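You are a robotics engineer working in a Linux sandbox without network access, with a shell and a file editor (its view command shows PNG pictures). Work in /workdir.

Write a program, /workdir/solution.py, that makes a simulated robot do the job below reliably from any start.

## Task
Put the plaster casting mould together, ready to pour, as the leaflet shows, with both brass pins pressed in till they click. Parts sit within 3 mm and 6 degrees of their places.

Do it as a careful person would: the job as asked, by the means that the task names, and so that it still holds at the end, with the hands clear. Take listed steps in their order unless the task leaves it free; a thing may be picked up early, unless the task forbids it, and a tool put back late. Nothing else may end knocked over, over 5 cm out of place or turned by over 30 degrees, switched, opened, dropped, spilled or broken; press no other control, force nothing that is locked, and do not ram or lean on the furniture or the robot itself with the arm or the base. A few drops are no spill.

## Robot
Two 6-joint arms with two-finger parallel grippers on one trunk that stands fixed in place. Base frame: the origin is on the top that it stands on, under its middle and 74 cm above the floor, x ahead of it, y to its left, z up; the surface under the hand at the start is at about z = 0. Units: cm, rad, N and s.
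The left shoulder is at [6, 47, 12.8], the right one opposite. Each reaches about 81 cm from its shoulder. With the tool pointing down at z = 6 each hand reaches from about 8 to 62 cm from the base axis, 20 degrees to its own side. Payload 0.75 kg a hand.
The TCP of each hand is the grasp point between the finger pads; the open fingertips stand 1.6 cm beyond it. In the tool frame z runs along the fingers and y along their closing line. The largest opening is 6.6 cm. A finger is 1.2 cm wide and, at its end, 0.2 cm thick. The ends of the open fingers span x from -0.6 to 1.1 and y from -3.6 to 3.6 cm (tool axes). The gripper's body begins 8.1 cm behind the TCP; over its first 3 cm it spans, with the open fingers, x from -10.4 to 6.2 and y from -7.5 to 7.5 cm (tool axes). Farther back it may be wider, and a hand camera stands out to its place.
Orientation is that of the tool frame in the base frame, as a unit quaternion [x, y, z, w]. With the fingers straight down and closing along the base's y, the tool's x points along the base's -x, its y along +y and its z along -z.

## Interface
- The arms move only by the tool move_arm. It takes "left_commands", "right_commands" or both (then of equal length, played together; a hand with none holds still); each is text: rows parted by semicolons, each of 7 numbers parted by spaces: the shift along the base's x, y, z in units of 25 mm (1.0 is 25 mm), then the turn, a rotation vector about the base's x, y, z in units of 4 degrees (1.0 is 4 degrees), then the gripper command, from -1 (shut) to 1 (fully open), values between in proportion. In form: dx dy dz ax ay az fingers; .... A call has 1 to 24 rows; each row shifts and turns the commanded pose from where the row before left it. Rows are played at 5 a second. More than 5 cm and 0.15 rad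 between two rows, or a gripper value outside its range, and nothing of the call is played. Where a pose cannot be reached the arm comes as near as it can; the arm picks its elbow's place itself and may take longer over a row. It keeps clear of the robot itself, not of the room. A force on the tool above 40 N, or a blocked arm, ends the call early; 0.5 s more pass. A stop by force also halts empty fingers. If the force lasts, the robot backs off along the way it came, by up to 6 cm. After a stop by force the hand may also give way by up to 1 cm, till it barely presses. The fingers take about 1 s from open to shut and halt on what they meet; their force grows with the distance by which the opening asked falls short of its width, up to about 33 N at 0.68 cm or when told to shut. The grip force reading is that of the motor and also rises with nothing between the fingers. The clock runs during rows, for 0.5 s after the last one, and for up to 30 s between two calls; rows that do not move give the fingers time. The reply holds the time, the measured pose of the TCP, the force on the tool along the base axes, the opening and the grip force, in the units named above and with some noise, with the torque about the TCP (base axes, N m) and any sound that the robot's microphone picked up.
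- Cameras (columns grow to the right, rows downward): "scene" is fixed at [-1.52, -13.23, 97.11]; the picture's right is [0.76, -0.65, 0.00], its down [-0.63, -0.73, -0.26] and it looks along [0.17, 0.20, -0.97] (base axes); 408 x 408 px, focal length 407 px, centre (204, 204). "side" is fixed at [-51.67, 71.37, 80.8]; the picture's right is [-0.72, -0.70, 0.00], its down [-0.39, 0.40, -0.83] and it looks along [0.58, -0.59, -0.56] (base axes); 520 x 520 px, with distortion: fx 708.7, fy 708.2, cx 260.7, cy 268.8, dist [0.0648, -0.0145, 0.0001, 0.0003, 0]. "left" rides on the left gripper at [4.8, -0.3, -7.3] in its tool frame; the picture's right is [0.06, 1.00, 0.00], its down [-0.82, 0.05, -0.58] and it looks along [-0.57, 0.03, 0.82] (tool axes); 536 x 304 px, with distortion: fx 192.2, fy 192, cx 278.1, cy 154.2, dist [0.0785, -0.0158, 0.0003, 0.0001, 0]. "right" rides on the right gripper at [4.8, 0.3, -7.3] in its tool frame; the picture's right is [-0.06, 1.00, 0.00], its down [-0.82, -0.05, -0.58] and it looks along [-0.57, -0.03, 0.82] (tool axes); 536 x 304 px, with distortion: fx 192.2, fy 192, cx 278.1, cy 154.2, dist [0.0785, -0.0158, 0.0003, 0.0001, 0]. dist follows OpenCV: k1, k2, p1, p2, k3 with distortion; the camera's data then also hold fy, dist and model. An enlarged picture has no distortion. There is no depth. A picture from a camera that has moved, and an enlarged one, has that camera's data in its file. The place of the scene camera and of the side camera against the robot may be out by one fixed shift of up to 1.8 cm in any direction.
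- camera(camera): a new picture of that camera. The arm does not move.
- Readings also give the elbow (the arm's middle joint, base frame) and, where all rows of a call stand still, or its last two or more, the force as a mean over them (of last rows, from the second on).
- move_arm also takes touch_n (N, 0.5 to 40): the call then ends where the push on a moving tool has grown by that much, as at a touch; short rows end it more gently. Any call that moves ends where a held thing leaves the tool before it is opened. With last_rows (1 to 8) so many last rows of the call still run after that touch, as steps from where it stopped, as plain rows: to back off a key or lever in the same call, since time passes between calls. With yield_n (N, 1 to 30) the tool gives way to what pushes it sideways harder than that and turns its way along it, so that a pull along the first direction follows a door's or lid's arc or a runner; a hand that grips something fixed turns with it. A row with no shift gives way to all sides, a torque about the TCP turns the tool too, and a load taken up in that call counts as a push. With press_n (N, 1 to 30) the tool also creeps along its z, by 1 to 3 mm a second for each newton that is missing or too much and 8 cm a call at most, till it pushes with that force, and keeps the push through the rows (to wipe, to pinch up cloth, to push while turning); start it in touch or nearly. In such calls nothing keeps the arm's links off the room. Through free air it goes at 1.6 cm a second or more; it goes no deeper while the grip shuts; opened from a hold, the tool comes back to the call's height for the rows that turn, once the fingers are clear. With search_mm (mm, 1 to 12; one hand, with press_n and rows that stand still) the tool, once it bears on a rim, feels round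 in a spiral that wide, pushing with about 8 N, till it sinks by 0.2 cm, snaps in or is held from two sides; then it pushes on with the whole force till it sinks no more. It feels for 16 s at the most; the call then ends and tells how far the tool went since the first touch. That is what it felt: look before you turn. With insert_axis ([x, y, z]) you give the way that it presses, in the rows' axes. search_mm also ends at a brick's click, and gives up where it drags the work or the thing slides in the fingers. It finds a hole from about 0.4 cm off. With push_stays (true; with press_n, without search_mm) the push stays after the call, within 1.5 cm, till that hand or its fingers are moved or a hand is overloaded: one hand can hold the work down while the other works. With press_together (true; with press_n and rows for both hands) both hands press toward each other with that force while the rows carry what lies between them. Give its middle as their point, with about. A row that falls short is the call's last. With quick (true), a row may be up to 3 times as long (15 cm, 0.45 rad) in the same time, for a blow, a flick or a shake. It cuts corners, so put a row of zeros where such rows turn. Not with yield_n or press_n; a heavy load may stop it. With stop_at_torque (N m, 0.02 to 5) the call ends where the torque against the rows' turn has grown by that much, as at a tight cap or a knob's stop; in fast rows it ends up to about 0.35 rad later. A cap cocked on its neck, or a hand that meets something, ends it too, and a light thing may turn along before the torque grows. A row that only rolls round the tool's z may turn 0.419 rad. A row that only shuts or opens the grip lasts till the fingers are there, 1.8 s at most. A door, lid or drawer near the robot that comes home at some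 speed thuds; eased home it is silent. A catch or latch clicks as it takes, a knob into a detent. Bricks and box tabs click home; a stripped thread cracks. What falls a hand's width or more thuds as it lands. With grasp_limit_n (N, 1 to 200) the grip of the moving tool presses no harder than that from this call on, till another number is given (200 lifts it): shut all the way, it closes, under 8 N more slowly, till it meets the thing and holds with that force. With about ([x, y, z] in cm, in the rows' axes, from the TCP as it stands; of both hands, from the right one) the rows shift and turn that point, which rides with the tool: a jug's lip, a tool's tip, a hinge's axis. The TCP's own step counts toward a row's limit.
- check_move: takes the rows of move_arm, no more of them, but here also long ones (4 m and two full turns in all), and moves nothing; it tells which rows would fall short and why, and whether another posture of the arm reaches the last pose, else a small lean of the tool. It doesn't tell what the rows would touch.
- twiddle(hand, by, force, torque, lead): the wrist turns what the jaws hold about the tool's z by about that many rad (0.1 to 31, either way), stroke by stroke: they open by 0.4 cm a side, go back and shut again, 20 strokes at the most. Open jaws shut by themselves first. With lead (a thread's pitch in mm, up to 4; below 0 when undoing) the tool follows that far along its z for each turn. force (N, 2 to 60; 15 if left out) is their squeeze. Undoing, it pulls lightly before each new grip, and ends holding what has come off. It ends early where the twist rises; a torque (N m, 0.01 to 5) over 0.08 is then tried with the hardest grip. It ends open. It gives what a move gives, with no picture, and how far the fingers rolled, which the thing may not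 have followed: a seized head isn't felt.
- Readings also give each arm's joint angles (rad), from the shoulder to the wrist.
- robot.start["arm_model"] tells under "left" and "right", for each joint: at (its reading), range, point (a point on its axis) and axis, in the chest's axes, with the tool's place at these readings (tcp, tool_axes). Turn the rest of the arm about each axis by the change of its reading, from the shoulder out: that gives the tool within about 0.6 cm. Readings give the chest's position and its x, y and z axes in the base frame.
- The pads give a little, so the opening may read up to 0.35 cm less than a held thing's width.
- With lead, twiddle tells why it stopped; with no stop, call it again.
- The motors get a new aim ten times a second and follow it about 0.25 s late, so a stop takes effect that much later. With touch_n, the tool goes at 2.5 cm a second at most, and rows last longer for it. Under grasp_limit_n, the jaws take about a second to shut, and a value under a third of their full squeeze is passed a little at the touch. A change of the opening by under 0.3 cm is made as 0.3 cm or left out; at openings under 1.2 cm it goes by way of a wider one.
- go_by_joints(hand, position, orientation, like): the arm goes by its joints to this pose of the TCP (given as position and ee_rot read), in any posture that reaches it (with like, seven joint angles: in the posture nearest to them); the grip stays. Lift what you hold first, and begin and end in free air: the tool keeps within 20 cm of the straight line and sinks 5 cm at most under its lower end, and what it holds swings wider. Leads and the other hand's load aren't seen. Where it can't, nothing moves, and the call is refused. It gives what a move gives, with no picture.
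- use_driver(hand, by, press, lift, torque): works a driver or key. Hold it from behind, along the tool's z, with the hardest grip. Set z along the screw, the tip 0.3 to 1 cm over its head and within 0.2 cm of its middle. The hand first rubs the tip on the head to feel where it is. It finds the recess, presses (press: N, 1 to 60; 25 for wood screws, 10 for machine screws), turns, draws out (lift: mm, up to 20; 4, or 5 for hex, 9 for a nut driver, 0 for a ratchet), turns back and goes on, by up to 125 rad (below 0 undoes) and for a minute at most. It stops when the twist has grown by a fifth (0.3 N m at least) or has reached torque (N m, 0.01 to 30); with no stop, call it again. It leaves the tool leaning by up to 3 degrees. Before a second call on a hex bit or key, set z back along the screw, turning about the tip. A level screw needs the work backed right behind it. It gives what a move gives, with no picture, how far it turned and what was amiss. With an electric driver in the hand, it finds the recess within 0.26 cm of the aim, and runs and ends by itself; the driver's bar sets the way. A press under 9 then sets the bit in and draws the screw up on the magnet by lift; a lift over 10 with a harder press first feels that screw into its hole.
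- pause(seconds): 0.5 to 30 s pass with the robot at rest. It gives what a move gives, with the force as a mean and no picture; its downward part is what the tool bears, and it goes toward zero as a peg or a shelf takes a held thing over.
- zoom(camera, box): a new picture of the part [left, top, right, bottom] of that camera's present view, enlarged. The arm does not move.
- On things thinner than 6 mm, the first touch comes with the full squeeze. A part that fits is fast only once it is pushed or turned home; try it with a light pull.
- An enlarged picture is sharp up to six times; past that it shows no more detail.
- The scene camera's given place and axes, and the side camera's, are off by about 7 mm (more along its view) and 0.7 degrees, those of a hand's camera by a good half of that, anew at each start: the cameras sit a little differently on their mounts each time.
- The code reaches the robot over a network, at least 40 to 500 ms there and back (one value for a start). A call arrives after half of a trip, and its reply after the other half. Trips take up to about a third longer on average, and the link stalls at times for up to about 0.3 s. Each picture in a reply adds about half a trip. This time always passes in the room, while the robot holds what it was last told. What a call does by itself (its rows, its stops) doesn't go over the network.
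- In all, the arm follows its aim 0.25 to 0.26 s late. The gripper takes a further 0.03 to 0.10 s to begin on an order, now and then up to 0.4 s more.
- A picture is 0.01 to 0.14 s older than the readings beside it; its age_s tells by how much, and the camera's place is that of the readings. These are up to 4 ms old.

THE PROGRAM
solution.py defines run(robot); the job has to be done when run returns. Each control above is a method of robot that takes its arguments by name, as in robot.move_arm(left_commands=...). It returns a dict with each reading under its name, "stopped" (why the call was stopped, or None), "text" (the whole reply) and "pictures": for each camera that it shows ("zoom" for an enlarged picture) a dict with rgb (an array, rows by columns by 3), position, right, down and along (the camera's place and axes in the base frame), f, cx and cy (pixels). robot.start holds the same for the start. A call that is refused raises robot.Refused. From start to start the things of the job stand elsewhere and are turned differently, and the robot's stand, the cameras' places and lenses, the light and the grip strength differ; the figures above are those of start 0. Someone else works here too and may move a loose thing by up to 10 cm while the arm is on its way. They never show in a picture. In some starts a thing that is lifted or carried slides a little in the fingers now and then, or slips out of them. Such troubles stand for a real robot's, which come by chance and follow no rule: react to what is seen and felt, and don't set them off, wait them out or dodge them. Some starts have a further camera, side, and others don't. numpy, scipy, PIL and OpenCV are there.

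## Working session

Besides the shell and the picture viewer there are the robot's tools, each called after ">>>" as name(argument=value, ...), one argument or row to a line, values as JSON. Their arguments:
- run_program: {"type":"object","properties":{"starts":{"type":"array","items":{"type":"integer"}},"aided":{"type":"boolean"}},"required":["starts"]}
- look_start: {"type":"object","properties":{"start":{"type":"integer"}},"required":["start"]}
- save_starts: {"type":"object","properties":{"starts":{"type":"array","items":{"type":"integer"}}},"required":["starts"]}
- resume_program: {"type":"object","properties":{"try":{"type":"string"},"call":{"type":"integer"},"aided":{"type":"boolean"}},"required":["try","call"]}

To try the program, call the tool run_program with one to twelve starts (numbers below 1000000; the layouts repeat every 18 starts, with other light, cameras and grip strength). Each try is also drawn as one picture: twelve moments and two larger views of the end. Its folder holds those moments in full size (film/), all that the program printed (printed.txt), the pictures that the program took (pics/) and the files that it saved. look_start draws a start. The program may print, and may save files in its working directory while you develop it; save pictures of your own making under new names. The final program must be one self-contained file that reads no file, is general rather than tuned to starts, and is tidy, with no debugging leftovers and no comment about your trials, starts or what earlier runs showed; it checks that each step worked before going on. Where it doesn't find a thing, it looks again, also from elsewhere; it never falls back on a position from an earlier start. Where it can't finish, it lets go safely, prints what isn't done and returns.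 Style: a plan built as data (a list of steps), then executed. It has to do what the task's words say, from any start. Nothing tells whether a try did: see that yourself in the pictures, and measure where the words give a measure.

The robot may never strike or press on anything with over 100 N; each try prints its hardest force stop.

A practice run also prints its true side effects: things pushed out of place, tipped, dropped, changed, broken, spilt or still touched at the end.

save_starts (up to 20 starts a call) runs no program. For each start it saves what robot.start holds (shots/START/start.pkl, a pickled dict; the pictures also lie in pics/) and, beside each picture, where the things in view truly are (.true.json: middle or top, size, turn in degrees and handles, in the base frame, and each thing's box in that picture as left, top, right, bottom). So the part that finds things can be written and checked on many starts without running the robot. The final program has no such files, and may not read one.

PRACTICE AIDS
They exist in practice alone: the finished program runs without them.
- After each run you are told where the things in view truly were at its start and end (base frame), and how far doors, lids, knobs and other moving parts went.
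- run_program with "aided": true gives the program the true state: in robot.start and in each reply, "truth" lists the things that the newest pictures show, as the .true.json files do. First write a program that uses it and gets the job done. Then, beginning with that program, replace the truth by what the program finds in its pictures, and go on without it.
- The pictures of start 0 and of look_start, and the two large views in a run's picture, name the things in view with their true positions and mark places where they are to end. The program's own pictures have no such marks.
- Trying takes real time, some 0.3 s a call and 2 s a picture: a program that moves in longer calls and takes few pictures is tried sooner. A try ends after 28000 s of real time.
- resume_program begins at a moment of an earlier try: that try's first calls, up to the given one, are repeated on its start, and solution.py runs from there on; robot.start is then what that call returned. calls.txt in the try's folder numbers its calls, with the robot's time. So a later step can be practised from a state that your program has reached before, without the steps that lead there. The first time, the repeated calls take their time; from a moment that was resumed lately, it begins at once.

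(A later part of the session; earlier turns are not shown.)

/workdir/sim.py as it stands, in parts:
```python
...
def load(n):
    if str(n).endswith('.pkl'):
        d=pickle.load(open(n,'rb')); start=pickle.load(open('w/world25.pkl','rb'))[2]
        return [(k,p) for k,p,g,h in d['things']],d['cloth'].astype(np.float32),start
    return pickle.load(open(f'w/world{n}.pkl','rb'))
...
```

>>> run_program(
  starts=[109,111,113,114,115,116,117,119,120,121,123,124],
  aided=true,
)

```text
start 109: the program ran to its end; ended at 1534 s after 956 calls; force stops 0; side effects: none; picture: runs/020_start109/film.png
truly, at the start (base frame, cm): mould foot middle [15.0, -2.5, 2.6], turned -90.0 degrees; mould half middle [3.4, -26.1, 5.8], turned -134.0 degrees; seam clamp middle [2.8, 24.1, 1.6], turned 26.0 degrees; mould half middle [5.4, 15.9, 6.3], turned -65.0 degrees; seam clamp middle [24.2, 21.6, 3.2], turned -9.0 degrees; plaster collar middle [26.1, -18.8, 2.8], turned -171.0 degrees; slip funnel middle [29.2, -26.2, 3.6], turned -174.0 degrees; locating pin middle [24.8, 3.2, 1.8], turned -95.0 degrees; locating pin middle [31.4, -18.1, 1.8], turned 111.0 degrees; mould leaflet middle [45.2, -7.2, 13.3], turned -91.0 degrees; mould ware board middle [19.0, -2.5, 1.9], turned -90.0 degrees; blue towel middle [37.7, 44.1, 1.9], its own corners [[43.4, 52.3, 0.1], [48.4, 37.6, 0.2], [38.8, 36.6, 2.9], [26.3, 48.1, 0.1]], 25% lying open
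truly, at the end (base frame, cm): mould foot middle [15.0, -2.4, 2.6], turned -90.0 degrees; mould half middle [15.1, 1.1, 9.1], turned 91.0 degrees; seam clamp middle [20.1, -2.3, 7.8], turned -88.0 degrees; mould half middle [15.1, -5.8, 9.1], turned -89.0 degrees; seam clamp middle [10.0, -2.4, 7.8], turned -88.0 degrees; plaster collar middle [15.1, -2.4, 15.1], turned 80.0 degrees; slip funnel middle [15.2, -2.3, 17.1], turned 52.0 degrees; locating pin middle [15.0, 3.0, 4.6], turned -3.0 degrees; locating pin middle [15.0, -7.8, 4.6], turned 30.0 degrees; teal t-shirt middle [31.8, -51.5, 3.5], its own corners (two of the hem, then the upper outer ends) [[23.8, -50.9, 0.2], [31.7, -48.9, 0.1], [33.6, -61.3, 0.1], [25.8, -44.1, 0.3]], the middle of its top edge [41.1, -56.7, 0.2], 18% lying open; blue towel middle [37.7, 44.1, 1.9], its own corners [[43.4, 52.3, 0.1], [48.4, 37.6, 0.2], [38.8, 36.6, 2.9], [26.3, 48.1, 0.1]], 25% lying open; folded teal t-shirt middle [15.5, -76.8, 3.1], turned -89.0 degrees; folded teal t-shirt middle [16.4, -76.3, 1.0], turned -91.0 degrees
Looking afresh, since the left arm was stopped: stopped in row 6 (left hand): the held thing left the tool; the commanded pose is now the measured one
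Looking afresh, since the collar does not go in
The mould is together and ready to pour.
cpu 127

start 111: the program ran to its end; ended at 1360 s after 824 calls; force stops 0; side effects: none; picture: runs/020_start111/film.png
truly, at the start (base frame, cm): mould foot middle [15.0, -2.5, 2.6], turned -90.0 degrees; mould half middle [10.1, -27.1, 6.3], turned -30.0 degrees; seam clamp middle [30.0, 33.5, 2.0], turned -68.0 degrees; mould half middle [14.8, 26.3, 6.3], turned 145.0 degrees; seam clamp middle [28.2, 24.8, 3.2], turned -82.0 degrees; plaster collar middle [33.5, -3.5, 2.4], turned 82.0 degrees; slip funnel middle [29.0, -26.1, 3.6], turned -161.0 degrees; locating pin middle [13.4, -12.6, 1.8], turned 161.0 degrees; locating pin middle [15.9, -16.4, 1.8], turned 175.0 degrees; mould leaflet middle [49.6, 2.7, 13.3], turned -89.0 degrees; mould ware board middle [19.0, -2.5, 1.9], turned -90.0 degrees; blue towel middle [37.7, 44.1, 1.9], its own corners [[43.4, 52.3, 0.1], [48.4, 37.6, 0.2], [38.8, 36.6, 2.9], [26.3, 48.1, 0.1]], 25% lying open; teal t-shirt middle [31.8, -51.5, 3.5], its own corners (two of the hem, then the upper outer ends) [[23.8, -50.9, 0.2], [31.7, -48.9, 0.1], [33.6, -61.3, 0.1], [25.8, -44.2, 0.3]], the middle of its top edge [41.1, -56.7, 0.2], 18% lying open
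truly, at the end (base frame, cm): mould foot middle [15.0, -2.3, 2.6], turned -90.0 degrees; mould half middle [14.9, -5.7, 9.1], turned -90.0 degrees; seam clamp middle [9.9, -2.2, 7.8], turned 89.0 degrees; mould half middle [14.9, 1.3, 9.1], turned 90.0 degrees; seam clamp middle [20.0, -2.3, 7.8], turned 91.0 degrees; plaster collar middle [15.0, -2.1, 15.1], turned 179.0 degrees; slip funnel middle [15.0, -2.2, 17.1], turned 145.0 degrees; locating pin middle [15.0, -7.7, 4.6], turned 55.0 degrees; locating pin middle [15.0, 3.1, 4.6], turned 117.0 degrees; teal t-shirt middle [31.8, -51.5, 3.5], its own corners (two of the hem, then the upper outer ends) [[23.8, -50.9, 0.2], [31.7, -48.9, 0.1], [33.6, -61.3, 0.1], [25.8, -44.2, 0.3]], the middle of its top edge [41.1, -56.7, 0.2], 18% lying open; blue towel middle [37.7, 44.1, 1.9], its own corners [[43.4, 52.3, 0.1], [48.4, 37.6, 0.2], [38.8, 36.6, 2.9], [26.3, 48.1, 0.1]], 25% lying open; folded teal t-shirt middle [16.3, -76.3, 1.0], turned -91.0 degrees
Looking afresh, since the first pin does not go in
Looking afresh, since the pin is not where it was thought to be
The mould is together and ready to pour.
cpu 87

start 113: the program ran to its end; ended at 1320 s after 525 calls; force stops 0; side effects: none; picture: runs/020_start113/film.png
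truly, at the start (base frame, cm): mould foot middle [16.6, -12.5, 2.6], turned 1.0 degrees; mould half middle [15.0, -24.8, 6.3], turned -90.0 degrees; seam clamp middle [22.0, 14.7, 3.2], turned 43.0 degrees; mould half middle [18.5, 26.8, 6.3], turned 120.0 degrees; seam clamp middle [9.4, 14.0, 3.2], turned 31.0 degrees; plaster collar middle [28.3, -26.9, 2.8], turned 145.0 degrees; slip funnel middle [31.9, -15.2, 3.6], turned -112.0 degrees; locating pin middle [18.2, -0.3, 1.8], turned -161.0 degrees; locating pin middle [25.2, -3.7, 1.8], turned 163.0 degrees; mould leaflet middle [48.8, -2.5, 13.3], turned -84.0 degrees; mould ware board middle [20.0, -2.3, 1.9], turned -90.0 degrees; blue towel middle [37.7, 44.1, 1.9], its own corners [[43.4, 52.3, 0.1], [48.4, 37.6, 0.2], [38.8, 36.6, 2.9], [26.3, 48.1, 0.1]], 25% lying open; teal t-shirt middle [31.8, -51.5, 3.5], its own corners (two of the hem, then the upper outer ends) [[23.8, -50.9, 0.2], [31.7, -48.9, 0.1], [33.6, -61.3, 0.1], [25.8, -44.2, 0.3]], the middle of its top edge [41.1, -56.7, 0.2], 18% lying open
truly, at the end (base frame, cm): mould foot middle [16.6, -12.5, 2.6], turned 1.0 degrees; mould half middle [20.2, -12.5, 9.1], turned 4.0 degrees; seam clamp middle [22.0, 14.7, 3.2], turned 43.0 degrees; mould half middle [12.8, -13.6, 11.6], turned -174.0 degrees; seam clamp middle [9.4, 14.0, 3.2], turned 31.0 degrees; plaster collar middle [28.3, -26.9, 2.8], turned 145.0 degrees; slip funnel middle [31.9, -15.2, 3.6], turned -112.0 degrees; locating pin middle [11.1, -12.7, 4.6], turned 32.0 degrees; teal t-shirt middle [31.8, -51.5, 3.5], its own corners (two of the hem, then the upper outer ends) [[23.8, -50.9, 0.2], [31.7, -48.9, 0.1], [33.6, -61.3, 0.1], [25.8, -44.2, 0.3]], the middle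 of its top edge [41.1, -56.7, 0.2], 18% lying open; blue towel middle [37.7, 44.1, 1.9], its own corners [[43.4, 52.3, 0.1], [48.4, 37.6, 0.2], [38.8, 36.6, 2.9], [26.3, 48.1, 0.1]], 25% lying open; folded teal t-shirt middle [15.5, -76.8, 3.1], turned -89.0 degrees; folded teal t-shirt middle [16.3, -76.3, 1.0], turned -91.0 degrees
Looking afresh, since the left arm was stopped: stopped in row 11 (left hand): the held thing left the tool; the commanded pose is now the measured one
Looking afresh, since the right arm was stopped: stopped in row 7 (right hand): the held thing left the tool; the commanded pose is now the measured one
Looking afresh, since the right arm was stopped: stopped in row 18 (right hand): the held thing left the tool; the commanded pose is now the measured one
Looking afresh, since the second pin is not to be found
Giving up: the second pin cannot be made to sit right
Not done: second pin, second half, first clamp, second clamp, collar, funnel
cpu 636

start 114: the program ran to its end; ended at 1235 s after 797 calls; force stops 0; side effects: none; picture: runs/020_start114/film.png
truly, at the start (base frame, cm): mould foot middle [55.5, -7.8, 2.6], turned 90.0 degrees; mould half middle [61.3, 8.2, 6.3], turned -128.0 degrees; seam clamp middle [41.6, -26.2, 3.2], turned -166.0 degrees; mould half middle [61.0, -32.7, 6.3], turned -152.0 degrees; seam clamp middle [39.9, -47.0, 0.9], turned -25.0 degrees; plaster collar middle [46.2, 10.2, 2.8], turned 0.0 degrees; slip funnel middle [39.3, -14.1, 3.6], turned 19.0 degrees; locating pin middle [35.4, -14.0, 0.6], turned 63.0 degrees; locating pin middle [43.9, 16.3, 1.8], turned 39.0 degrees; mould leaflet middle [22.6, -2.5, 13.3], turned 91.0 degrees; mould ware board middle [51.5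, -7.8, 1.9], turned 90.0 degrees; blue towel middle [32.3, -54.2, 1.9], its own corners [[26.6, -62.3, 0.1], [21.6, -47.6, 0.2], [31.1, -46.7, 2.8], [43.7, -58.5, 0.1]], 26% lying open; teal t-shirt middle [38.2, 41.5, 3.5], its own corners (two of the hem, then the upper outer ends) [[46.2, 40.9, 0.2], [38.3, 38.9, 0.1], [36.4, 51.3, 0.1], [44.2, 34.1, 0.3]], the middle of its top edge [28.9, 46.7, 0.2], 18% lying open
truly, at the end (base frame, cm): mould foot middle [55.5, -7.8, 2.6], turned 90.0 degrees; mould half middle [55.5, -11.2, 9.1], turned -91.0 degrees; seam clamp middle [50.4, -7.7, 7.8], turned 89.0 degrees; mould half middle [55.4, -4.2, 9.1], turned 89.0 degrees; seam clamp middle [60.7, -7.7, 7.8], turned -91.0 degrees; plaster collar middle [50.7, 3.1, 3.8], turned 111.0 degrees; slip funnel middle [53.0, 19.6, 3.6], turned 123.0 degrees; locating pin middle [55.4, -13.2, 4.6], turned 138.0 degrees; locating pin middle [55.5, -2.4, 4.6], turned 165.0 degrees; blue towel middle [32.3, -54.2, 1.9], its own corners [[26.6, -62.3, 0.1], [21.6, -47.6, 0.2], [31.1, -46.6, 2.8], [43.7, -58.6, 0.1]], 26% lying open; teal t-shirt middle [38.2, 41.5, 3.5], its own corners (two of the hem, then the upper outer ends) [[46.2, 40.9, 0.2], [38.3, 38.9, 0.1], [36.4, 51.3, 0.1], [44.2, 34.1, 0.3]], the middle of its top edge [28.9, 46.7, 0.2], 18% lying open
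Looking afresh, since the left arm was stopped: stopped in row 7 (left hand): the held thing left the tool; the commanded pose is now the measured one
Looking afresh, since no way was found to bring the collar
Looking afresh, since no way was found to bring the collar
Looking afresh, since no way was found to bring the collar
Looking afresh, since no way was found to bring the collar
Looking afresh, since no way was found to bring the collar
Looking afresh, since no way was found to bring the collar
Giving up: no way was found to bring the collar
Not done: collar, funnel
cpu 125

start 115: the program ran to its end; ended at 1412 s after 787 calls; force stops 0; side effects: none; picture: runs/020_start115/film.png
truly, at the start (base frame, cm): mould foot middle [55.8, -6.4, 2.6], turned 89.0 degrees; mould half middle [69.2, 11.7, 5.6], turned -59.0 degrees; seam clamp middle [52.8, -22.8, 3.2], turned -52.0 degrees; mould half middle [63.7, -30.4, 6.3], turned -88.0 degrees; seam clamp middle [39.7, -44.5, 1.6], turned -84.0 degrees; plaster collar middle [52.8, 7.6, 2.8], turned 3.0 degrees; slip funnel middle [41.4, 9.0, 3.6], turned -98.0 degrees; locating pin middle [46.7, -11.7, 1.8], turned -23.0 degrees; locating pin middle [42.2, -13.2, 3.4], turned 89.0 degrees; mould leaflet middle [24.5, -1.0, 13.3], turned 83.0 degrees; mould ware board middle [51.8, -6.3, 1.9], turned 89.0 degrees; blue towel middle [32.2, -54.1, 1.9], its own corners [[26.6, -62.3, 0.1], [21.6, -47.6, 0.2], [31.2, -46.6, 2.9], [43.7, -58.1, 0.1]], 25% lying open
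truly, at the end (base frame, cm): mould foot middle [55.8, -6.4, 2.6], turned 89.0 degrees; mould half middle [55.7, -9.9, 9.1], turned -90.0 degrees; seam clamp middle [50.5, -6.4, 7.8], turned -91.0 degrees; mould half middle [55.7, -2.9, 9.1], turned 91.0 degrees; seam clamp middle [60.7, -6.4, 7.8], turned 88.0 degrees; plaster collar middle [52.8, 7.6, 2.8], turned 3.0 degrees; slip funnel middle [41.3, 9.0, 3.6], turned -98.0 degrees; locating pin middle [55.7, -11.8, 4.6], turned -149.0 degrees; locating pin middle [55.8, -1.0, 4.6], turned 26.0 degrees; mould ware board middle [51.8, -6.3, 1.9], turned 89.0 degrees; teal t-shirt middle [38.2, 41.5, 3.5], its own corners (two of the hem, then the upper outer ends) [[46.2, 40.9, 0.2], [38.3, 38.9, 0.1], [36.4, 51.3, 0.1], [44.2, 34.1, 0.3]], the middle of its top edge [28.9, 46.7, 0.2], 18% lying open; mould leaflet middle [24.5, -1.0, 13.3], turned 83.0 degrees
Looking afresh, since the first pin does not go in
e, fx=scale, fy=scale,
                     interpolation=cv2.INTER_AREA if scale < 1 else cv2.INTER_CUBIC)
cv2.error: OpenCV(4.12.0) /io/opencv/modules/imgproc/src/resize.cpp:4214: error: (-215:Assertion failed) !dsize.empty() in function 'resize'


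cpu 82

start 116: the program ran to its end; ended at 973 s after 622 calls; force stops 0; side effects: none; picture: runs/020_start116/film.png
truly, at the start (base frame, cm): mould foot middle [15.0, -2.5, 2.6], turned -90.0 degrees; mould half middle [6.2, -18.1, 6.3], turned -128.0 degrees; seam clamp middle [20.6, 14.6, 3.2], turned 41.0 degrees; mould half middle [7.3, 25.9, 6.3], turned 50.0 degrees; seam clamp middle [26.6, 32.8, 2.0], turned -175.0 degrees; plaster collar middle [21.3, -23.5, 2.8], turned 73.0 degrees; slip funnel middle [29.1, -6.4, 3.6], turned 114.0 degrees; locating pin middle [20.4, -14.2, 1.8], turned 143.0 degrees; locating pin middle [25.1, 0.1, 1.8], turned -148.0 degrees; mould leaflet middle [46.8, -6.2, 13.3], turned -96.0 degrees; mould ware board middle [19.0, -2.5, 1.9], turned -90.0 degrees; blue towel middle [37.7, 44.1, 1.9], its own corners [[43.4, 52.3, 0.1], [48.4, 37.6, 0.2], [38.8, 36.6, 2.9], [26.3, 48.1, 0.1]], 25% lying open
truly, at the end (base frame, cm): mould foot middle [15.0, -2.5, 2.6], turned -90.0 degrees; mould half middle [15.0, -5.9, 9.1], turned -91.0 degrees; seam clamp middle [20.2, -2.5, 7.8], turned 89.0 degrees; mould half middle [15.0, 1.1, 9.1], turned 89.0 degrees; seam clamp middle [10.0, -2.3, 7.8], turned -90.0 degrees; plaster collar middle [15.0, -2.4, 15.1], turned 13.0 degrees; slip funnel middle [15.0, -2.4, 17.1], turned -47.0 degrees; locating pin middle [15.0, -7.9, 4.6], turned -48.0 degrees; locating pin middle [15.0, 2.9, 4.6], turned 17.0 degrees; teal t-shirt middle [31.8, -51.5, 3.5], its own corners (two of the hem, then the upper outer ends) [[23.8, -50.9, 0.2], [31.7, -48.9, 0.1], [33.6, -61.3, 0.1], [25.8, -44.2, 0.3]], the middle of its top edge [41.1, -56.7, 0.2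], 18% lying open; blue towel middle [37.7, 44.1, 1.9], its own corners [[43.4, 52.3, 0.1], [48.4, 37.6, 0.2], [38.8, 36.6, 2.9], [26.3, 48.1, 0.1]], 25% lying open; folded teal t-shirt middle [15.5, -76.8, 3.1], turned -89.0 degrees; folded teal t-shirt middle [16.3, -76.3, 1.0], turned -91.0 degrees
The mould is together and ready to pour.
cpu 73

start 117: the program ran to its end; ended at 1547 s after 833 calls; force stops 0; side effects: none; picture: runs/020_start117/film.png
truly, at the start (base frame, cm): mould foot middle [56.9, -7.4, 2.6], turned 88.0 degrees; mould half middle [65.3, 17.4, 6.3], turned 0.0 degrees; seam clamp middle [40.6, -38.0, 3.2], turned -16.0 degrees; mould half middle [46.4, -29.0, 6.3], turned -134.0 degrees; seam clamp middle [59.5, -39.9, 3.2], turned -164.0 degrees; plaster collar middle [67.8, 5.1, 2.4], turned 95.0 degrees; slip funnel middle [50.6, 12.4, 3.6], turned -4.0 degrees; locating pin middle [41.1, 14.9, 1.8], turned 44.0 degrees; locating pin middle [39.0, -3.7, 0.6], turned 177.0 degrees; mould leaflet middle [23.0, 2.0, 13.3], turned 90.0 degrees; mould ware board middle [52.9, -7.2, 1.9], turned 88.0 degrees; blue towel middle [32.2, -54.1, 1.9], its own corners [[26.6, -62.3, 0.1], [21.6, -47.6, 0.2], [31.2, -46.6, 2.9], [43.7, -58.1, 0.1]], 25% lying open; teal t-shirt middle [38.2, 41.5, 3.5], its own corners (two of the hem, then the upper outer ends) [[46.2, 40.9, 0.2], [38.3, 38.9, 0.1], [36.4, 51.3, 0.1], [44.2, 34.1, 0.3]], the middle of its top edge [28.9, 46.7, 0.2], 18% lying open
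truly, at the end (base frame, cm): mould foot middle [56.9, -7.4, 2.6], turned 88.0 degrees; mould half middle [56.8, -11.0, 9.1], turned -92.0 degrees; seam clamp middle [51.7, -7.3, 7.8], turned 88.0 degrees; mould half middle [57.0, -4.0, 9.1], turned 88.0 degrees; seam clamp middle [62.1, -7.6, 7.8], turned -92.0 degrees; plaster collar middle [56.9, -7.5, 15.1], turned 70.0 degrees; slip funnel middle [57.0, -7.5, 17.1], turned -73.0 degrees; locating pin middle [57.1, -2.0, 4.6], turned 163.0 degrees; locating pin middle [56.7, -12.8, 4.6], turned -151.0 degrees; blue towel middle [32.2, -54.1, 1.9], its own corners [[26.6, -62.3, 0.1], [21.6, -47.6, 0.2], [31.2, -46.6, 2.9], [43.7, -58.1, 0.1]], 25% lying open; folded teal t-shirt middle [54.6, 66.8, 3.1], turned 91.0 degrees; teal t-shirt middle [38.2, 41.5, 3.5], its own corners (two of the hem, then the upper outer ends) [[46.2, 40.9, 0.2], [38.3, 38.9, 0.1], [36.4, 51.3, 0.1], [44.2, 34.1, 0.3]], the middle of its top edge [28.9, 46.7, 0.2], 18% lying open; folded teal t-shirt middle [53.7, 66.3, 1.0], turned 89.0 degrees
Looking afresh, since the left hand does not make out the foot
The mould is together and ready to pour.
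cpu 108

start 119: the program ran to its end; ended at 1147 s after 767 calls; force stops 3, the hardest at 46 N; side effects: none; picture: runs/020_start119/film.png
truly, at the start (base frame, cm): mould foot middle [15.0, -2.5, 2.6], turned -90.0 degrees; mould half middle [20.7, -23.6, 6.3], turned -58.0 degrees; seam clamp middle [31.6, 22.8, 3.2], turned -75.0 degrees; mould half middle [17.4, 27.5, 6.3], turned 137.0 degrees; seam clamp middle [1.5, 25.0, 0.9], turned -102.0 degrees; plaster collar middle [33.5, -24.5, 2.4], turned -2.0 degrees; slip funnel middle [34.9, -12.0, 1.8], turned -153.0 degrees; locating pin middle [7.0, -12.4, 1.8], turned -162.0 degrees; locating pin middle [33.1, -1.3, 0.6], turned 2.0 degrees; mould leaflet middle [48.4, -8.1, 13.3], turned -91.0 degrees; mould ware board middle [19.0, -2.5, 1.9], turned -90.0 degrees; blue towel middle [37.7, 44.1, 1.9], its own corners [[43.4, 52.3, 0.1], [48.4, 37.6, 0.2], [38.8, 36.6, 2.9], [26.3, 48.1, 0.1]], 25% lying open
truly, at the end (base frame, cm): mould foot middle [12.2, -3.8, 2.6], turned -86.0 degrees; mould half middle [11.9, -0.3, 9.1], turned 94.0 degrees; seam clamp middle [17.7, -2.6, 7.8], turned -86.0 degrees; mould half middle [33.1, -2.9, 2.3], turned -131.0 degrees; seam clamp middle [1.5, 25.0, 0.9], turned -102.0 degrees; plaster collar middle [33.5, -24.5, 2.4], turned -3.0 degrees; slip funnel middle [34.9, -12.0, 1.8], turned -153.0 degrees; locating pin middle [12.5, -9.2, 4.6], turned 122.0 degrees; locating pin middle [11.8, 1.6, 4.6], turned -41.0 degrees; teal t-shirt middle [31.8, -51.5, 3.5], its own corners (two of the hem, then the upper outer ends) [[23.8, -50.9, 0.2], [31.7, -48.9, 0.1], [33.6, -61.3, 0.1], [25.8, -44.1, 0.3]], the middle of its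 top edge [41.1, -56.7, 0.2], 18% lying open; blue towel middle [37.7, 44.1, 1.9], its own corners [[43.4, 52.3, 0.1], [48.4, 37.6, 0.2], [38.8, 36.6, 2.9], [26.3, 48.1, 0.1]], 25% lying open
Looking afresh, since the left arm was stopped: stopped in row 3 (left hand): the force on the tool passed its limit at 40 N (the readings are from after the stop); the commanded pose is now the measured one
Looking afresh, since the right arm was stopped: stopped in row 6 (right hand): the force on the tool passed its limit at 46 N (the readings are from after the stop); the commanded pose is now the measured one
Looking afresh, since the right arm was stopped: stopped in row 8 (right hand): the held thing left the tool; the commanded pose is now the measured one
Looking afresh, since no way was found to bring the second half
Looking afresh, since the right arm was stopped: stopped in row 3 (right hand): the force on the tool passed its limit at 41 N (the readings are from after the stop); the commanded pose is now the measured one
Looking afresh, since no way was found to bring the second half
Looking afresh, since no way was found to bring the second half
Looking afresh, since no way was found to bring the second half
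Looking afresh, since no way was found to bring the second half
Looking afresh, since no way was found to bring the second half
Giving up: no way was found to bring the second half
Not done: second half, first clamp, second clamp, collar, funnel
cpu 168

start 120: the program ran to its end; ended at 733 s after 360 calls; force stops 0; side effects: none; picture: runs/020_start120/film.png
truly, at the start (base frame, cm): mould foot middle [17.0, 2.4, 2.6], turned -13.0 degrees; mould half middle [14.4, -25.6, 6.3], turned 96.0 degrees; seam clamp middle [29.6, 19.8, 3.2], turned -125.0 degrees; mould half middle [19.4, 19.1, 6.3], turned 11.0 degrees; seam clamp middle [13.2, 34.3, 1.6], turned 122.0 degrees; plaster collar middle [27.0, -21.5, 2.8], turned -90.0 degrees; slip funnel middle [18.4, -16.5, 3.6], turned -73.0 degrees; locating pin middle [27.6, -15.0, 1.8], turned -141.0 degrees; locating pin middle [4.1, -12.4, 0.6], turned -171.0 degrees; mould ware board middle [19.0, -2.5, 1.9], turned -90.0 degrees; mould leaflet middle [46.2, -12.6, 13.3], turned -92.0 degrees; blue towel middle [37.7, 44.1, 1.9], its own corners [[43.4, 52.3, 0.1], [48.4, 37.6, 0.2], [38.8, 36.6, 2.9], [26.3, 48.1, 0.1]], 25% lying open
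truly, at the end (base frame, cm): mould foot middle [17.0, 2.4, 2.6], turned -13.0 degrees; mould half middle [14.3, -25.6, 6.3], turned 96.0 degrees; seam clamp middle [29.6, 19.8, 3.2], turned -125.0 degrees; mould half middle [19.4, 19.1, 6.3], turned 11.0 degrees; seam clamp middle [13.2, 34.3, 1.6], turned 122.0 degrees; plaster collar middle [27.0, -21.5, 2.8], turned -90.0 degrees; slip funnel middle [18.4, -16.5, 3.6], turned -73.0 degrees; locating pin middle [11.7, 3.6, 4.6], turned 20.0 degrees; locating pin middle [4.1, -12.4, 0.6], turned -171.0 degrees; teal t-shirt middle [31.8, -51.5, 3.5], its own corners (two of the hem, then the upper outer ends) [[23.8, -50.9, 0.2], [31.7, -48.9, 0.1], [33.6, -61.3, 0.1], [25.8, -44.1, 0.3]], the middle of its top edge [41.1, -56.7, 0.2], 18% lying open; blue towel middle [37.7, 44.1, 1.9], its own corners [[43.4, 52.3, 0.1], [48.4, 37.6, 0.2], [38.8, 36.6, 2.9], [26.3, 48.1, 0.1]], 25% lying open; folded teal t-shirt middle [15.5, -76.8, 3.1], turned -89.0 degrees; folded teal t-shirt middle [16.4, -76.3, 1.0], turned -91.0 degrees
Looking afresh, since the fingers did not get the pin
Looking afresh, since the fingers did not get the pin
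Looking afresh, since the fingers did not get the pin
Looking afresh, since the fingers did not get the pin
Looking afresh, since the fingers did not get the pin
Looking afresh, since the fingers did not get the pin
Giving up: the fingers did not get the pin
Not done: second pin, first half, second half, first clamp, second clamp, collar, funnel
cpu 150

start 121: the program ran to its end; ended at 962 s after 625 calls; force stops 0; side effects: none; picture: runs/020_start121/film.png
truly, at the start (base frame, cm): mould foot middle [15.8, -2.3, 2.6], turned -91.0 degrees; mould half middle [14.6, -24.8, 6.3], turned -91.0 degrees; seam clamp middle [30.4, 22.8, 3.2], turned 54.0 degrees; mould half middle [16.5, 23.6, 6.3], turned 124.0 degrees; seam clamp middle [4.2, 12.0, 1.6], turned -162.0 degrees; plaster collar middle [11.1, -16.1, 2.8], turned 102.0 degrees; slip funnel middle [33.7, -10.1, 2.5], turned -98.0 degrees; locating pin middle [22.8, -14.4, 1.8], turned 67.0 degrees; locating pin middle [16.5, -17.1, 1.8], turned -128.0 degrees; mould leaflet middle [48.4, -4.3, 13.3], turned -93.0 degrees; mould ware board middle [19.8, -2.3, 1.9], turned -91.0 degrees; blue towel middle [37.7, 44.1, 1.9], its own corners [[43.4, 52.3, 0.1], [48.4, 37.6, 0.2], [38.8, 36.6, 2.9], [26.3, 48.1, 0.1]], 25% lying open
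truly, at the end (base frame, cm): mould foot middle [15.8, -2.3, 2.6], turned -91.0 degrees; mould half middle [15.7, -5.7, 9.1], turned -90.0 degrees; seam clamp middle [10.5, -2.3, 7.8], turned -91.0 degrees; mould half middle [15.8, 1.3, 9.1], turned 90.0 degrees; seam clamp middle [20.9, -2.2, 7.8], turned -90.0 degrees; plaster collar middle [15.7, -2.2, 15.1], turned 102.0 degrees; slip funnel middle [15.6, -2.2, 17.1], turned -35.0 degrees; locating pin middle [15.8, 3.1, 4.6], turned -29.0 degrees; locating pin middle [15.7, -7.7, 4.6], turned 74.0 degrees; teal t-shirt middle [31.8, -51.5, 3.5], its own corners (two of the hem, then the upper outer ends) [[23.8, -50.9, 0.2], [31.7, -48.9, 0.1], [33.6, -61.3, 0.1], [25.8, -44.1, 0.3]], the middle of its top edge [41.1, -56.7, 0.2], 18% lying open; blue towel middle [37.7, 44.1, 1.9], its own corners [[43.4, 52.3, 0.1], [48.4, 37.6, 0.2], [38.8, 36.6, 2.9], [26.3, 48.1, 0.1]], 25% lying open; folded teal t-shirt middle [15.5, -76.8, 3.1], turned -89.0 degrees; folded teal t-shirt middle [16.4, -76.3, 1.0], turned -91.0 degrees
The mould is together and ready to pour.
cpu 80

start 123: the program ran to its end; ended at 805 s after 467 calls; force stops 0; side effects: none; picture: runs/020_start123/film.png
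truly, at the start (base frame, cm): mould foot middle [55.5, -8.7, 2.6], turned 87.0 degrees; mould half middle [57.6, 16.6, 6.3], turned 34.0 degrees; seam clamp middle [49.8, -26.8, 3.2], turned -97.0 degrees; mould half middle [60.2, -41.0, 6.3], turned -90.0 degrees; seam clamp middle [54.7, -31.2, 3.2], turned 58.0 degrees; plaster collar middle [62.0, 4.3, 2.8], turned -127.0 degrees; slip funnel middle [44.8, 7.0, 3.6], turned -162.0 degrees; locating pin middle [51.2, 1.6, 1.8], turned -35.0 degrees; locating pin middle [45.8, -11.5, 1.8], turned -44.0 degrees; mould leaflet middle [21.8, -11.6, 13.3], turned 99.0 degrees; mould ware board middle [51.5, -8.5, 1.9], turned 87.0 degrees; teal t-shirt middle [38.2, 41.5, 3.5], its own corners (two of the hem, then the upper outer ends) [[46.2, 40.9, 0.2], [38.3, 38.9, 0.1], [36.4, 51.3, 0.1], [44.2, 34.1, 0.3]], the middle of its top edge [28.9, 46.7, 0.2], 18% lying open; blue towel middle [32.2, -54.1, 1.9], its own corners [[26.6, -62.3, 0.1], [21.6, -47.6, 0.2], [31.2, -46.6, 2.9], [43.7, -58.1, 0.1]], 25% lying open
truly, at the end (base frame, cm): mould foot middle [55.5, -8.7, 2.6], turned 87.0 degrees; mould half middle [57.6, 16.6, 6.3], turned 34.0 degrees; seam clamp middle [49.8, -26.8, 3.2], turned -97.0 degrees; mould half middle [55.8, -5.2, 9.1], turned 88.0 degrees; seam clamp middle [54.7, -31.2, 3.2], turned 58.0 degrees; plaster collar middle [62.0, 4.3, 2.8], turned -127.0 degrees; slip funnel middle [45.0, -34.2, 3.6], turned 62.0 degrees; locating pin middle [55.3, -14.1, 4.6], turned 164.0 degrees; locating pin middle [55.8, -3.3, 4.6], turned -139.0 degrees; blue towel middle [32.2, -54.1, 1.9], its own corners [[26.6, -62.3, 0.1], [21.6, -47.6, 0.2], [31.2, -46.6, 2.9], [43.7, -58.1, 0.1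]], 25% lying open; teal t-shirt middle [38.2, 41.5, 3.5], its own corners (two of the hem, then the upper outer ends) [[46.2, 40.9, 0.2], [38.3, 38.9, 0.1], [36.4, 51.3, 0.1], [44.2, 34.1, 0.3]], the middle of its top edge [28.9, 46.7, 0.2], 18% lying open
Looking afresh, since no way was found to bring the second half
Looking afresh, since no way was found to bring the second half
Looking afresh, since no way was found to bring the second half
Looking afresh, since no way was found to bring the second half
Looking afresh, since no way was found to bring the second half
Looking afresh, since no way was found to bring the second half
Giving up: no way was found to bring the second half
Not done: second half, first clamp, second clamp, collar, funnel
cpu 135

start 124: the program ran to its end; ended at 1796 s after 955 calls; force stops 4, the hardest at 47 N; side effects: none; picture: runs/020_start124/film.png
truly, at the start (base frame, cm): mould foot middle [15.0, -2.5, 2.6], turned -90.0 degrees; mould half middle [12.0, -26.8, 6.3], turned 15.0 degrees; seam clamp middle [11.5, 12.9, 3.2], turned 112.0 degrees; mould half middle [8.1, 26.1, 6.3], turned -57.0 degrees; seam clamp middle [22.9, 33.5, 2.0], turned 99.0 degrees; plaster collar middle [29.7, -22.5, 2.8], turned 138.0 degrees; slip funnel middle [14.8, -15.1, 3.6], turned -172.0 degrees; locating pin middle [20.2, -15.2, 1.8], turned 171.0 degrees; locating pin middle [21.0, -24.6, 1.8], turned 153.0 degrees; mould leaflet middle [47.7, -5.8, 13.3], turned -93.0 degrees; mould ware board middle [19.0, -2.5, 1.9], turned -90.0 degrees; blue towel middle [37.7, 44.1, 1.9], its own corners [[43.4, 52.3, 0.1], [48.4, 37.6, 0.2], [38.8, 36.6, 2.9], [26.3, 48.1, 0.1]], 25% lying open; teal t-shirt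 middle [31.8, -51.5, 3.5], its own corners (two of the hem, then the upper outer ends) [[23.8, -50.9, 0.2], [31.7, -48.9, 0.1], [33.6, -61.3, 0.1], [25.8, -44.1, 0.3]], the middle of its top edge [41.1, -56.7, 0.2], 18% lying open
truly, at the end (base frame, cm): mould foot middle [20.8, -24.5, 2.6], turned -82.0 degrees; mould half middle [20.3, -20.9, 9.1], turned 98.0 degrees; seam clamp middle [15.7, -25.1, 7.8], turned 99.0 degrees; mould half middle [21.4, -27.9, 9.1], turned -82.0 degrees; seam clamp middle [25.9, -23.8, 7.8], turned 98.0 degrees; plaster collar middle [20.8, -24.3, 15.1], turned 154.0 degrees; slip funnel middle [20.9, -24.3, 17.1], turned 135.0 degrees; locating pin middle [20.0, -19.1, 4.6], turned 65.0 degrees; locating pin middle [21.6, -29.8, 4.6], turned -118.0 degrees; teal t-shirt middle [31.8, -51.5, 3.5], its own corners (two of the hem, then the upper outer ends) [[23.8, -50.9, 0.2], [31.7, -48.9, 0.1], [33.6, -61.3, 0.1], [25.8, -44.1, 0.3]], the middle of its top edge [41.1, -56.7, 0.2], 18% lying open; blue towel middle [37.7, 44.1, 1.9], its own corners [[43.4, 52.3, 0.1], [48.4, 37.6, 0.2], [38.8, 36.6, 2.9], [26.3, 48.1, 0.1]], 25% lying open
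Looking afresh, since the fingers did not get the pin
Looking afresh, since the fingers did not get the pin
Looking afresh, since the fingers did not get the pin
Looking afresh, since the foot is not where it was thought to be
Looking afresh, since the right arm was stopped: stopped in row 5 (right hand): the force on the tool passed its limit at 47 N (the readings are from after the stop); the commanded pose is now the measured one
Looking afresh, since the right arm was stopped: stopped in row 5 (right hand): the force on the tool passed its limit at 46 N (the readings are from after the stop); the commanded pose is now the measured one
Looking afresh, since the right arm was stopped: stopped in row 5 (right hand): the force on the tool passed its limit at 42 N (the readings are from after the stop); the commanded pose is now the measured one
Looking afresh, since the right arm was stopped: stopped in row 3 (right hand): the force on the tool passed its limit at 41 N (the readings are from after the stop); the commanded pose is now the measured one
The mould is together and ready to pour.
cpu 124
```

```bash
cd /workdir && cat > st.sh <<'E'
#!/bin/sh
# story of one try: sh st.sh 020_start113 [from] [to]
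awk -v a=${2:-0} -v b=${3:-99999} '$1>=a && $1<=b' runs/$1/log.txt | grep "> pick\|> put\|> press\|> set_down\|TROUBLE\|SITS\|TOPPLED\|adopt\|> forget\|> search\|TEXT.*\(thud\|crack\)\|tell_apart${X:+\\|$X}" | sed 's/  */ /g; s/\[ /[/g; s/> pick T//; s/ z\[.*//; s/ footerr.*//; s/^ *\([0-9]*\) [0-9.]* /\1 /; s/was stopped: stopped in row//; s/; the commanded.*//; s/(the readings.*//' | cut -c1-${W:-105}
E
sh st.sh 020_start113 40; sh st.sh 020_start119 40 | head -50
```

```text
44 (pin@[17.9 -0.2 1.8] cost 2.1 left lean 47 w1.2 )
68 > put left G([21.62 -12.44 2.55])
70 TROUBLE the left arm  11 (left hand): the held thing left the tool
70 > forget pin@[19.7 -10.6 7.9]
80 adopt pin@[20.1 -14.1 4.2] tilt 93
80 (pin@[20. -14.1 4.6] cost 3.0 left lean 54 w1.2 )
101 > put left G([21.65 -12.46 2.56])
147 SITS first pin [-0.4 -0. 5.6] 0.6deg TRUE [0. -0. 5.] t179
147 > press pin@[21.7 -12.5 5.1]
169 SITS first pin [0.1 -0.3 0.1] 0.0deg TRUE [0. -0. -0.] t180
169 (pin@[24.9 -3.8 1.8] cost 6.4 right lean 54 w1.2 )
192 TROUBLE the right arm  7 (right hand): the held thing left the tool
192 > forget pin@[25.1 -3.5 5.8]
203 adopt pin@[26. -3.3 0.2] tilt 84
203 (pin@[25.5 -3.2 2.6] cost 2.7 right lean 47 w1.2 )
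207 (pin@[25.7 -3.3 1.8] cost 9.5 left lean 61 w1.2 )
228 > put left G([10.92 -12.71 2.54])
255 SITS second pin [-0.3 -0.4 10.2] 0.4deg TRUE [0. -1. 11.] t1
255 > press pin@[10.9 -12.8 5.6]
283 SITS second pin [-0.3 -0.4 0. ] 0.0deg TRUE [0. -1. 0.] t1
283 (half@[14.7 -24.9 6.3] cost 0.0 right lean 10 w5.2 )
304 > put right G([16.27 -12.55 3.97])
351 SITS first half [0.5 0.4 -0.3] 0.2deg TRUE [0. 0. -0.] t0
351 (half@[18.3 27. 6.3] cost 5.1 left lean 10 w5.2 stop P([20.7 4. 1.2]
370 > set_down left 3 poses
385 (half@[17.4 5.8 6.4] cost 0.0 right lean 20 w5.2 )
407 > put right G([16.28 -12.56 3.97])
408 TROUBLE the right arm  18 (right hand): the held thing left the tool
410 > set_down right
432 > forget half@[19.8 -12.4 9.1]
432 > forget half@[14.8 -26.2 6.3]
432 > forget pin@[10.9 -12.7 4.6]
432 adopt half@[12.5 -13.6 11.5] tilt 18
438 > search [half,pin]
452 adopt half@[41.4 -2.3 6.7] tilt 12
455 > forget half@[41.4 -2.2 6.6]
465 adopt half@[40.5 -0.4 6.2] tilt 19
467 > forget half@[40.4 -0.5 6.4]
480 adopt half@[21.8 -20.3 8.5] tilt 2
482 > forget half@[22. -20.4 8.8]
486 adopt half@[19.8 -12.5 9.1] tilt 0
488 TROUBLE the second pin is not to be found
504 > search [pin]
522 adopt pin@[10.7 -12.7 4.6] tilt 0
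45 (pin@[7.3 -12.4 2.2] cost 10.2 right lean 60 w1.2 stop P([28.4 -20.7 1.8]
49 (pin@[33.4 -1.5 0.6] cost 10.9 left lean 90 w4.0 stop P([20.8 14.4 1.8]
68 > set_down left 12 poses
81 (pin@[22.9 14.4 1.8] cost 1.8 left lean 47 w1.2 )
103 > put left G([15.56 2.89 2.63])
138 SITS first pin [-0.1 0.4 5. ] 0.1deg TRUE [0. 0. 6.] t1
138 > press pin@[15.5 2.8 5.1]
155 TROUBLE the left arm  3 (left hand): the force on the tool passed its limit at 40 N 
169 > press pin@[15.5 2.8 5.1]
191 SITS first pin [0.2 -0. 0.2] 0.1deg TRUE [0. 0. -0.] t1
191 (pin@[7.5 -12.4 1.8] cost 12.2 right lean 61 w1.2 stop P([27.1 -32.6 1.8]
211 > set_down right 6 poses
227 (pin@[25.4 -31.4 1.8] cost 2.1 right lean 47 w1.2 )
244 > put right G([15.45 -7.89 2.6 ])
272 SITS second pin [-0. 0.5 4.5] 0.1deg TRUE [0. -1. 5.] t179
272 > press pin@[15.4 -7.9 5. ]
292 SITS second pin [-0.3 -0.7 0.3] 0.3deg TRUE [0. -1. 0.] t178
292 (half@[18.2 27.5 6.3] cost 2.3 left lean 30 w5.2 )
311 > put left G([15.43 -2.51 3.99])
347 SITS first half [-0.4 0.6 -0.1] 0.4deg TRUE [-1. 1. -0.] t0
347 (half@[20.9 -23.6 6.3] cost 1.3 right lean 40 w5.2 )
362 > put right G([15.42 -2.5 3.99])
399 SITS second half [0.7 -0.8 0.3] 0.5deg TRUE [1. -2. 0.] t0
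399 (clamp@[32.3 22.7 3.2] cost 4.7 left lean 28 w3.1 )
418 > put left G([10.27 -2.42 5.71])
453 SITS first clamp [1.6 -1.7 0.3] 1.1deg TRUE [1. -2. 1.] t0
453 > press clamp@[10.4 -2.3 7.7]
461 TROUBLE the right arm  6 (right hand): the force on the tool passed its limit at 46 N 
464 TROUBLE the right arm  8 (right hand): the held thing left the tool
476 > forget half@[15.5 -5.9 9.1]
476 > forget half@[15.4 1.1 9.1]
476 > forget clamp@[10.4 -2.3 7.7]
476 adopt half@[14.7 -8.6 9.4] tilt 1
476 adopt half@[33.4 -3.1 2.6] tilt 113
476 tell_apart scene clamp@[15.7 -2.6 6.2] [-0.93 -0.32 -0.19] -> [-0.21 -0.03 0.98] ambiguous
476 adopt clamp@[15.7 -2.6 6.2] tilt 12
476 (half@[14.8 -8.6 9.2] cost 2.7 right lean 40 w5.2 )
492 > put right G([15.44 -2.46 3.99])
526 SITS first half [0.5 -2.3 -0. ] 0.3deg TRUE [14. -30. -0.] t0
526 TROUBLE no way was found to bring the second half
539 > forget foot@[15.4 -2.5 2.6]
539 > forget pin@[15.4 -7.9 4.6]
539 > forget clamp@[15.6 -2.5 7.2]
539 adopt foot@[12.6 -3.8 2.7] tilt 0
539 adopt half@[15.6 1.1 9.6] tilt 1
544 tell_apart scene clamp@[23.1 -1.2 2.3] [0.05 -1. -0.04] -> [0.05 -1. -0.04] ambiguous
544 adopt clamp@[23.1 -1.2 2.3] tilt 92
544 adopt pin@[12.2 1.7 4.6] tilt 1
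544 adopt pin@[13. -9.2 4.6] tilt 1
544 > press pin@[12.2 1.7 4.6]
```

```bash
cd /workdir && cat > lg2.sh <<'E'
#!/bin/sh
awk -v a=$2 -v b=$3 '$1>=a && $1<=b' runs/$1/log.txt | grep -v "None\|> park${4:+\\|$4}" | sed 's/  */ /g; s/\[ /[/g; s/ sd \[.*//; s/^ *\([0-9]*\) [0-9.]* /\1 /' | cut -c1-${W:-230}
E
sh lg2.sh 020_start119 453 466; sh lg2.sh 020_start119 143 156; cat runs/020_start119/calls.txt | sed -n '456,466p' | cut -c1-150
```

```text
453 o190 side foot True q0.77 seen0.25 d1 mm [-0. -0.2 -0.1] deg [-0.1 -0. 0. ]
453 o191 side clamp True q0.84 seen0.77 d1 mm [-0.1 0.2 0.2] deg [0.2 0.3 -0.5]
453 SITS first clamp [1.6 -1.7 0.3] 1.1deg TRUE [1. -2. 1.] t0 footerr [4. 0. -0.]
453 > advance first clamp
453 > press clamp@[10.4 -2.3 7.7]
453 > travel right P([10.8 -3.1 14.6] z[-0.23 0.53 -0.82] x[-0.19 0.8 0.57])
458 jaws 4.00 -> 4.06
459 o191 right foot True q0.47 seen0.05 d1 mm [-0.7 -1. -0.6] deg [-0.2 0.1 0.2]
459 o192 right clamp False q0.09 seen0.93 d11 mm [-2.8 -0.1 1. ] deg [0. 0.2 0.3]
460 jaws 0.00 -> 3.22
461 TEXT stopped in row 6 (right hand): the force on the tool passed its limit at 46 N (the readings are from after the stop); the commanded pose is now the measured one
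461 TROUBLE the right arm was stopped: stopped in row 6 (right hand): the force on the tool passed its limit at 46 N (the readings are from after the stop); the commanded pose is now the measured one
461 > take_stock
461 > get_clear right
463 > get_clear left
463 > survey
464 TEXT stopped in row 8 (right hand): the held thing left the tool; the commanded pose is now the measured one
464 TROUBLE the right arm was stopped: stopped in row 8 (right hand): the held thing left the tool; the commanded pose is now the measured one
464 > take_stock
464 > get_clear right
465 > get_clear left
465 > survey
144 settle 2 calls miss mm [0.7 0.4 -0.4] 0.4deg
155 TEXT stopped in row 3 (left hand): the force on the tool passed its limit at 40 N (the readings are from after the stop); the commanded pose is now the measured one
155 TROUBLE the left arm was stopped: stopped in row 3 (left hand): the force on the tool passed its limit at 40 N (the readings are from after the stop); the commanded pose is now the measured one
155 > take_stock
155 > get_clear right
155 > get_clear left
456 725.1 s move_arm
457 726.9 s move_arm
458 728.7 s move_arm
459 728.7 s camera
460 730.5 s move_arm
461 732.2 s move_arm
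462 734.6 s move_arm
463 735.5 s go_by_joints
464 738.3 s move_arm
465 739.1 s go_by_joints
466 744.2 s move_arm
```

```bash
cd /workdir && sh lg2.sh 020_start113 403 416; python3 - <<'E'
import pickle
R=pickle.load(open('runs/020_start113/rec.pkl','rb'))
for i in (66,67,68,69,70,71,190,191,192,193,404,405,406,407,408,409,410,411,412):
    n,k,r=R[i]; h='left' if i<100 else 'right'
    print(i,n,r.get(h+'_position'),r.get(h+'_gripper_width'),r.get(h+'_grip_force'),r.get(h+'_ft_force'),[ (t['centre'],t['tilt']) for t in (r.get('truth') or []) if 'half' in t['name'] and i>400])
E
```

```text
403 settle 9 calls miss mm [0.7 0.9 -2. ] 0.9deg
404 push 1.04 lim 4 -> 0.97 -3,-3,-9.7|0,1,2
405 jaws 0.00 -> 5.18
407 o189 right half True q0.63 seen0.92 d18 mm [-0.2 -3.1 -22.4] deg [0.7 -0.9 0.6]
407 > put right G([16.28 -12.56 3.97])
407 > travel right P([14.4 -12.5 19.1] z[-0.33 -0.04 -0.94] x[-0.94 -0. 0.33])
408 TEXT stopped in row 18 (right hand): the held thing left the tool; the commanded pose is now the measured one
408 TROUBLE the right arm was stopped: stopped in row 18 (right hand): the held thing left the tool; the commanded pose is now the measured one
408 > take_stock
408 > get_clear right
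410 > set_down right
410 > travel right P([16.2 -28.6 15.9] z[-0.2 0.27 -0.94] x[-0.46 0.83 0.33])
412 settle 1 calls miss mm [-0.5 -0. -0.8] 0.9deg
66 move_arm [18.51, -1.16, 2.1] 1.04 29.9 [2.1, -3.3, -0.4] []
67 move_arm [18.65, -1.4, 6.3] 1.04 30.0 [1.5, -2.8, -2.3] []
68 camera None None None None []
69 move_arm [17.36, -7.77, 8.98] 1.04 30.3 [-3.6, 7.0, 0.2] []
70 move_arm [20.29, -10.59, 8.14] 0.0 23.8 [2.7, -4.9, 0.8] []
71 go_by_joints [20.19, -10.29, 8.03] 0.0 23.7 [-5.3, 8.5, -0.2] []
190 move_arm [25.98, -2.79, 2.48] 2.12 0.0 [4.2, 6.7, -0.7] []
191 move_arm [25.94, -2.83, 2.53] 1.04 30.4 [0.9, 0.8, 0.5] []
192 move_arm [25.95, -2.73, 6.51] 0.0 22.7 [-0.3, 0.7, 0.6] []
193 go_by_joints [25.78, -3.01, 6.7] 0.0 23.3 [-7.6, -8.9, -1.0] []
404 move_arm [19.5, 4.67, 9.5] 6.38 0.0 [-0.3, 1.1, 1.9] [([20.1, -12.4, 9.1], 0), ([17.6, 5.8, 6.3], 0)]
405 move_arm [19.51, 4.7, 9.46] 5.18 29.4 [-0.7, -3.5, 0.3] [([20.1, -12.4, 9.1], 0), ([17.5, 5.6, 6.3], 0)]
406 move_arm [19.6, 4.69, 12.82] 5.16 29.2 [0.1, -2.0, -5.1] [([20.1, -12.4, 9.1], 0), ([17.6, 5.4, 7.2], 0)]
407 camera None None None None [([20.1, -12.4, 9.1], 0), ([17.6, 5.4, 7.2], 0)]
408 move_arm [14.99, -12.01, 18.44] 2.02 0.0 [-0.2, 1.4, 2.0] [([20.2, -12.5, 9.1], 0), ([12.8, -13.6, 11.6], 18)]
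409 move_arm [15.04, -11.96, 23.85] 0.0 23.7 [-1.0, 0.1, -4.7] [([20.2, -12.5, 9.1], 0), ([12.8, -13.6, 11.6], 18)]
410 go_by_joints [14.98, -12.14, 24.2] 0.0 23.6 [-2.9, -5.2, -2.8] [([20.2, -12.5, 9.1], 0), ([12.8, -13.6, 11.6], 18)]
411 move_arm [17.03, -28.83, 16.22] 0.0 23.7 [1.5, 2.8, 1.8] [([20.2, -12.5, 9.1], 0), ([12.8, -13.6, 11.6], 18)]
412 move_arm [16.98, -28.78, 13.65] 0.0 23.0 [0.8, -0.3, 2.7] [([20.2, -12.5, 9.1], 0), ([12.8, -13.6, 11.6], 18)]
```

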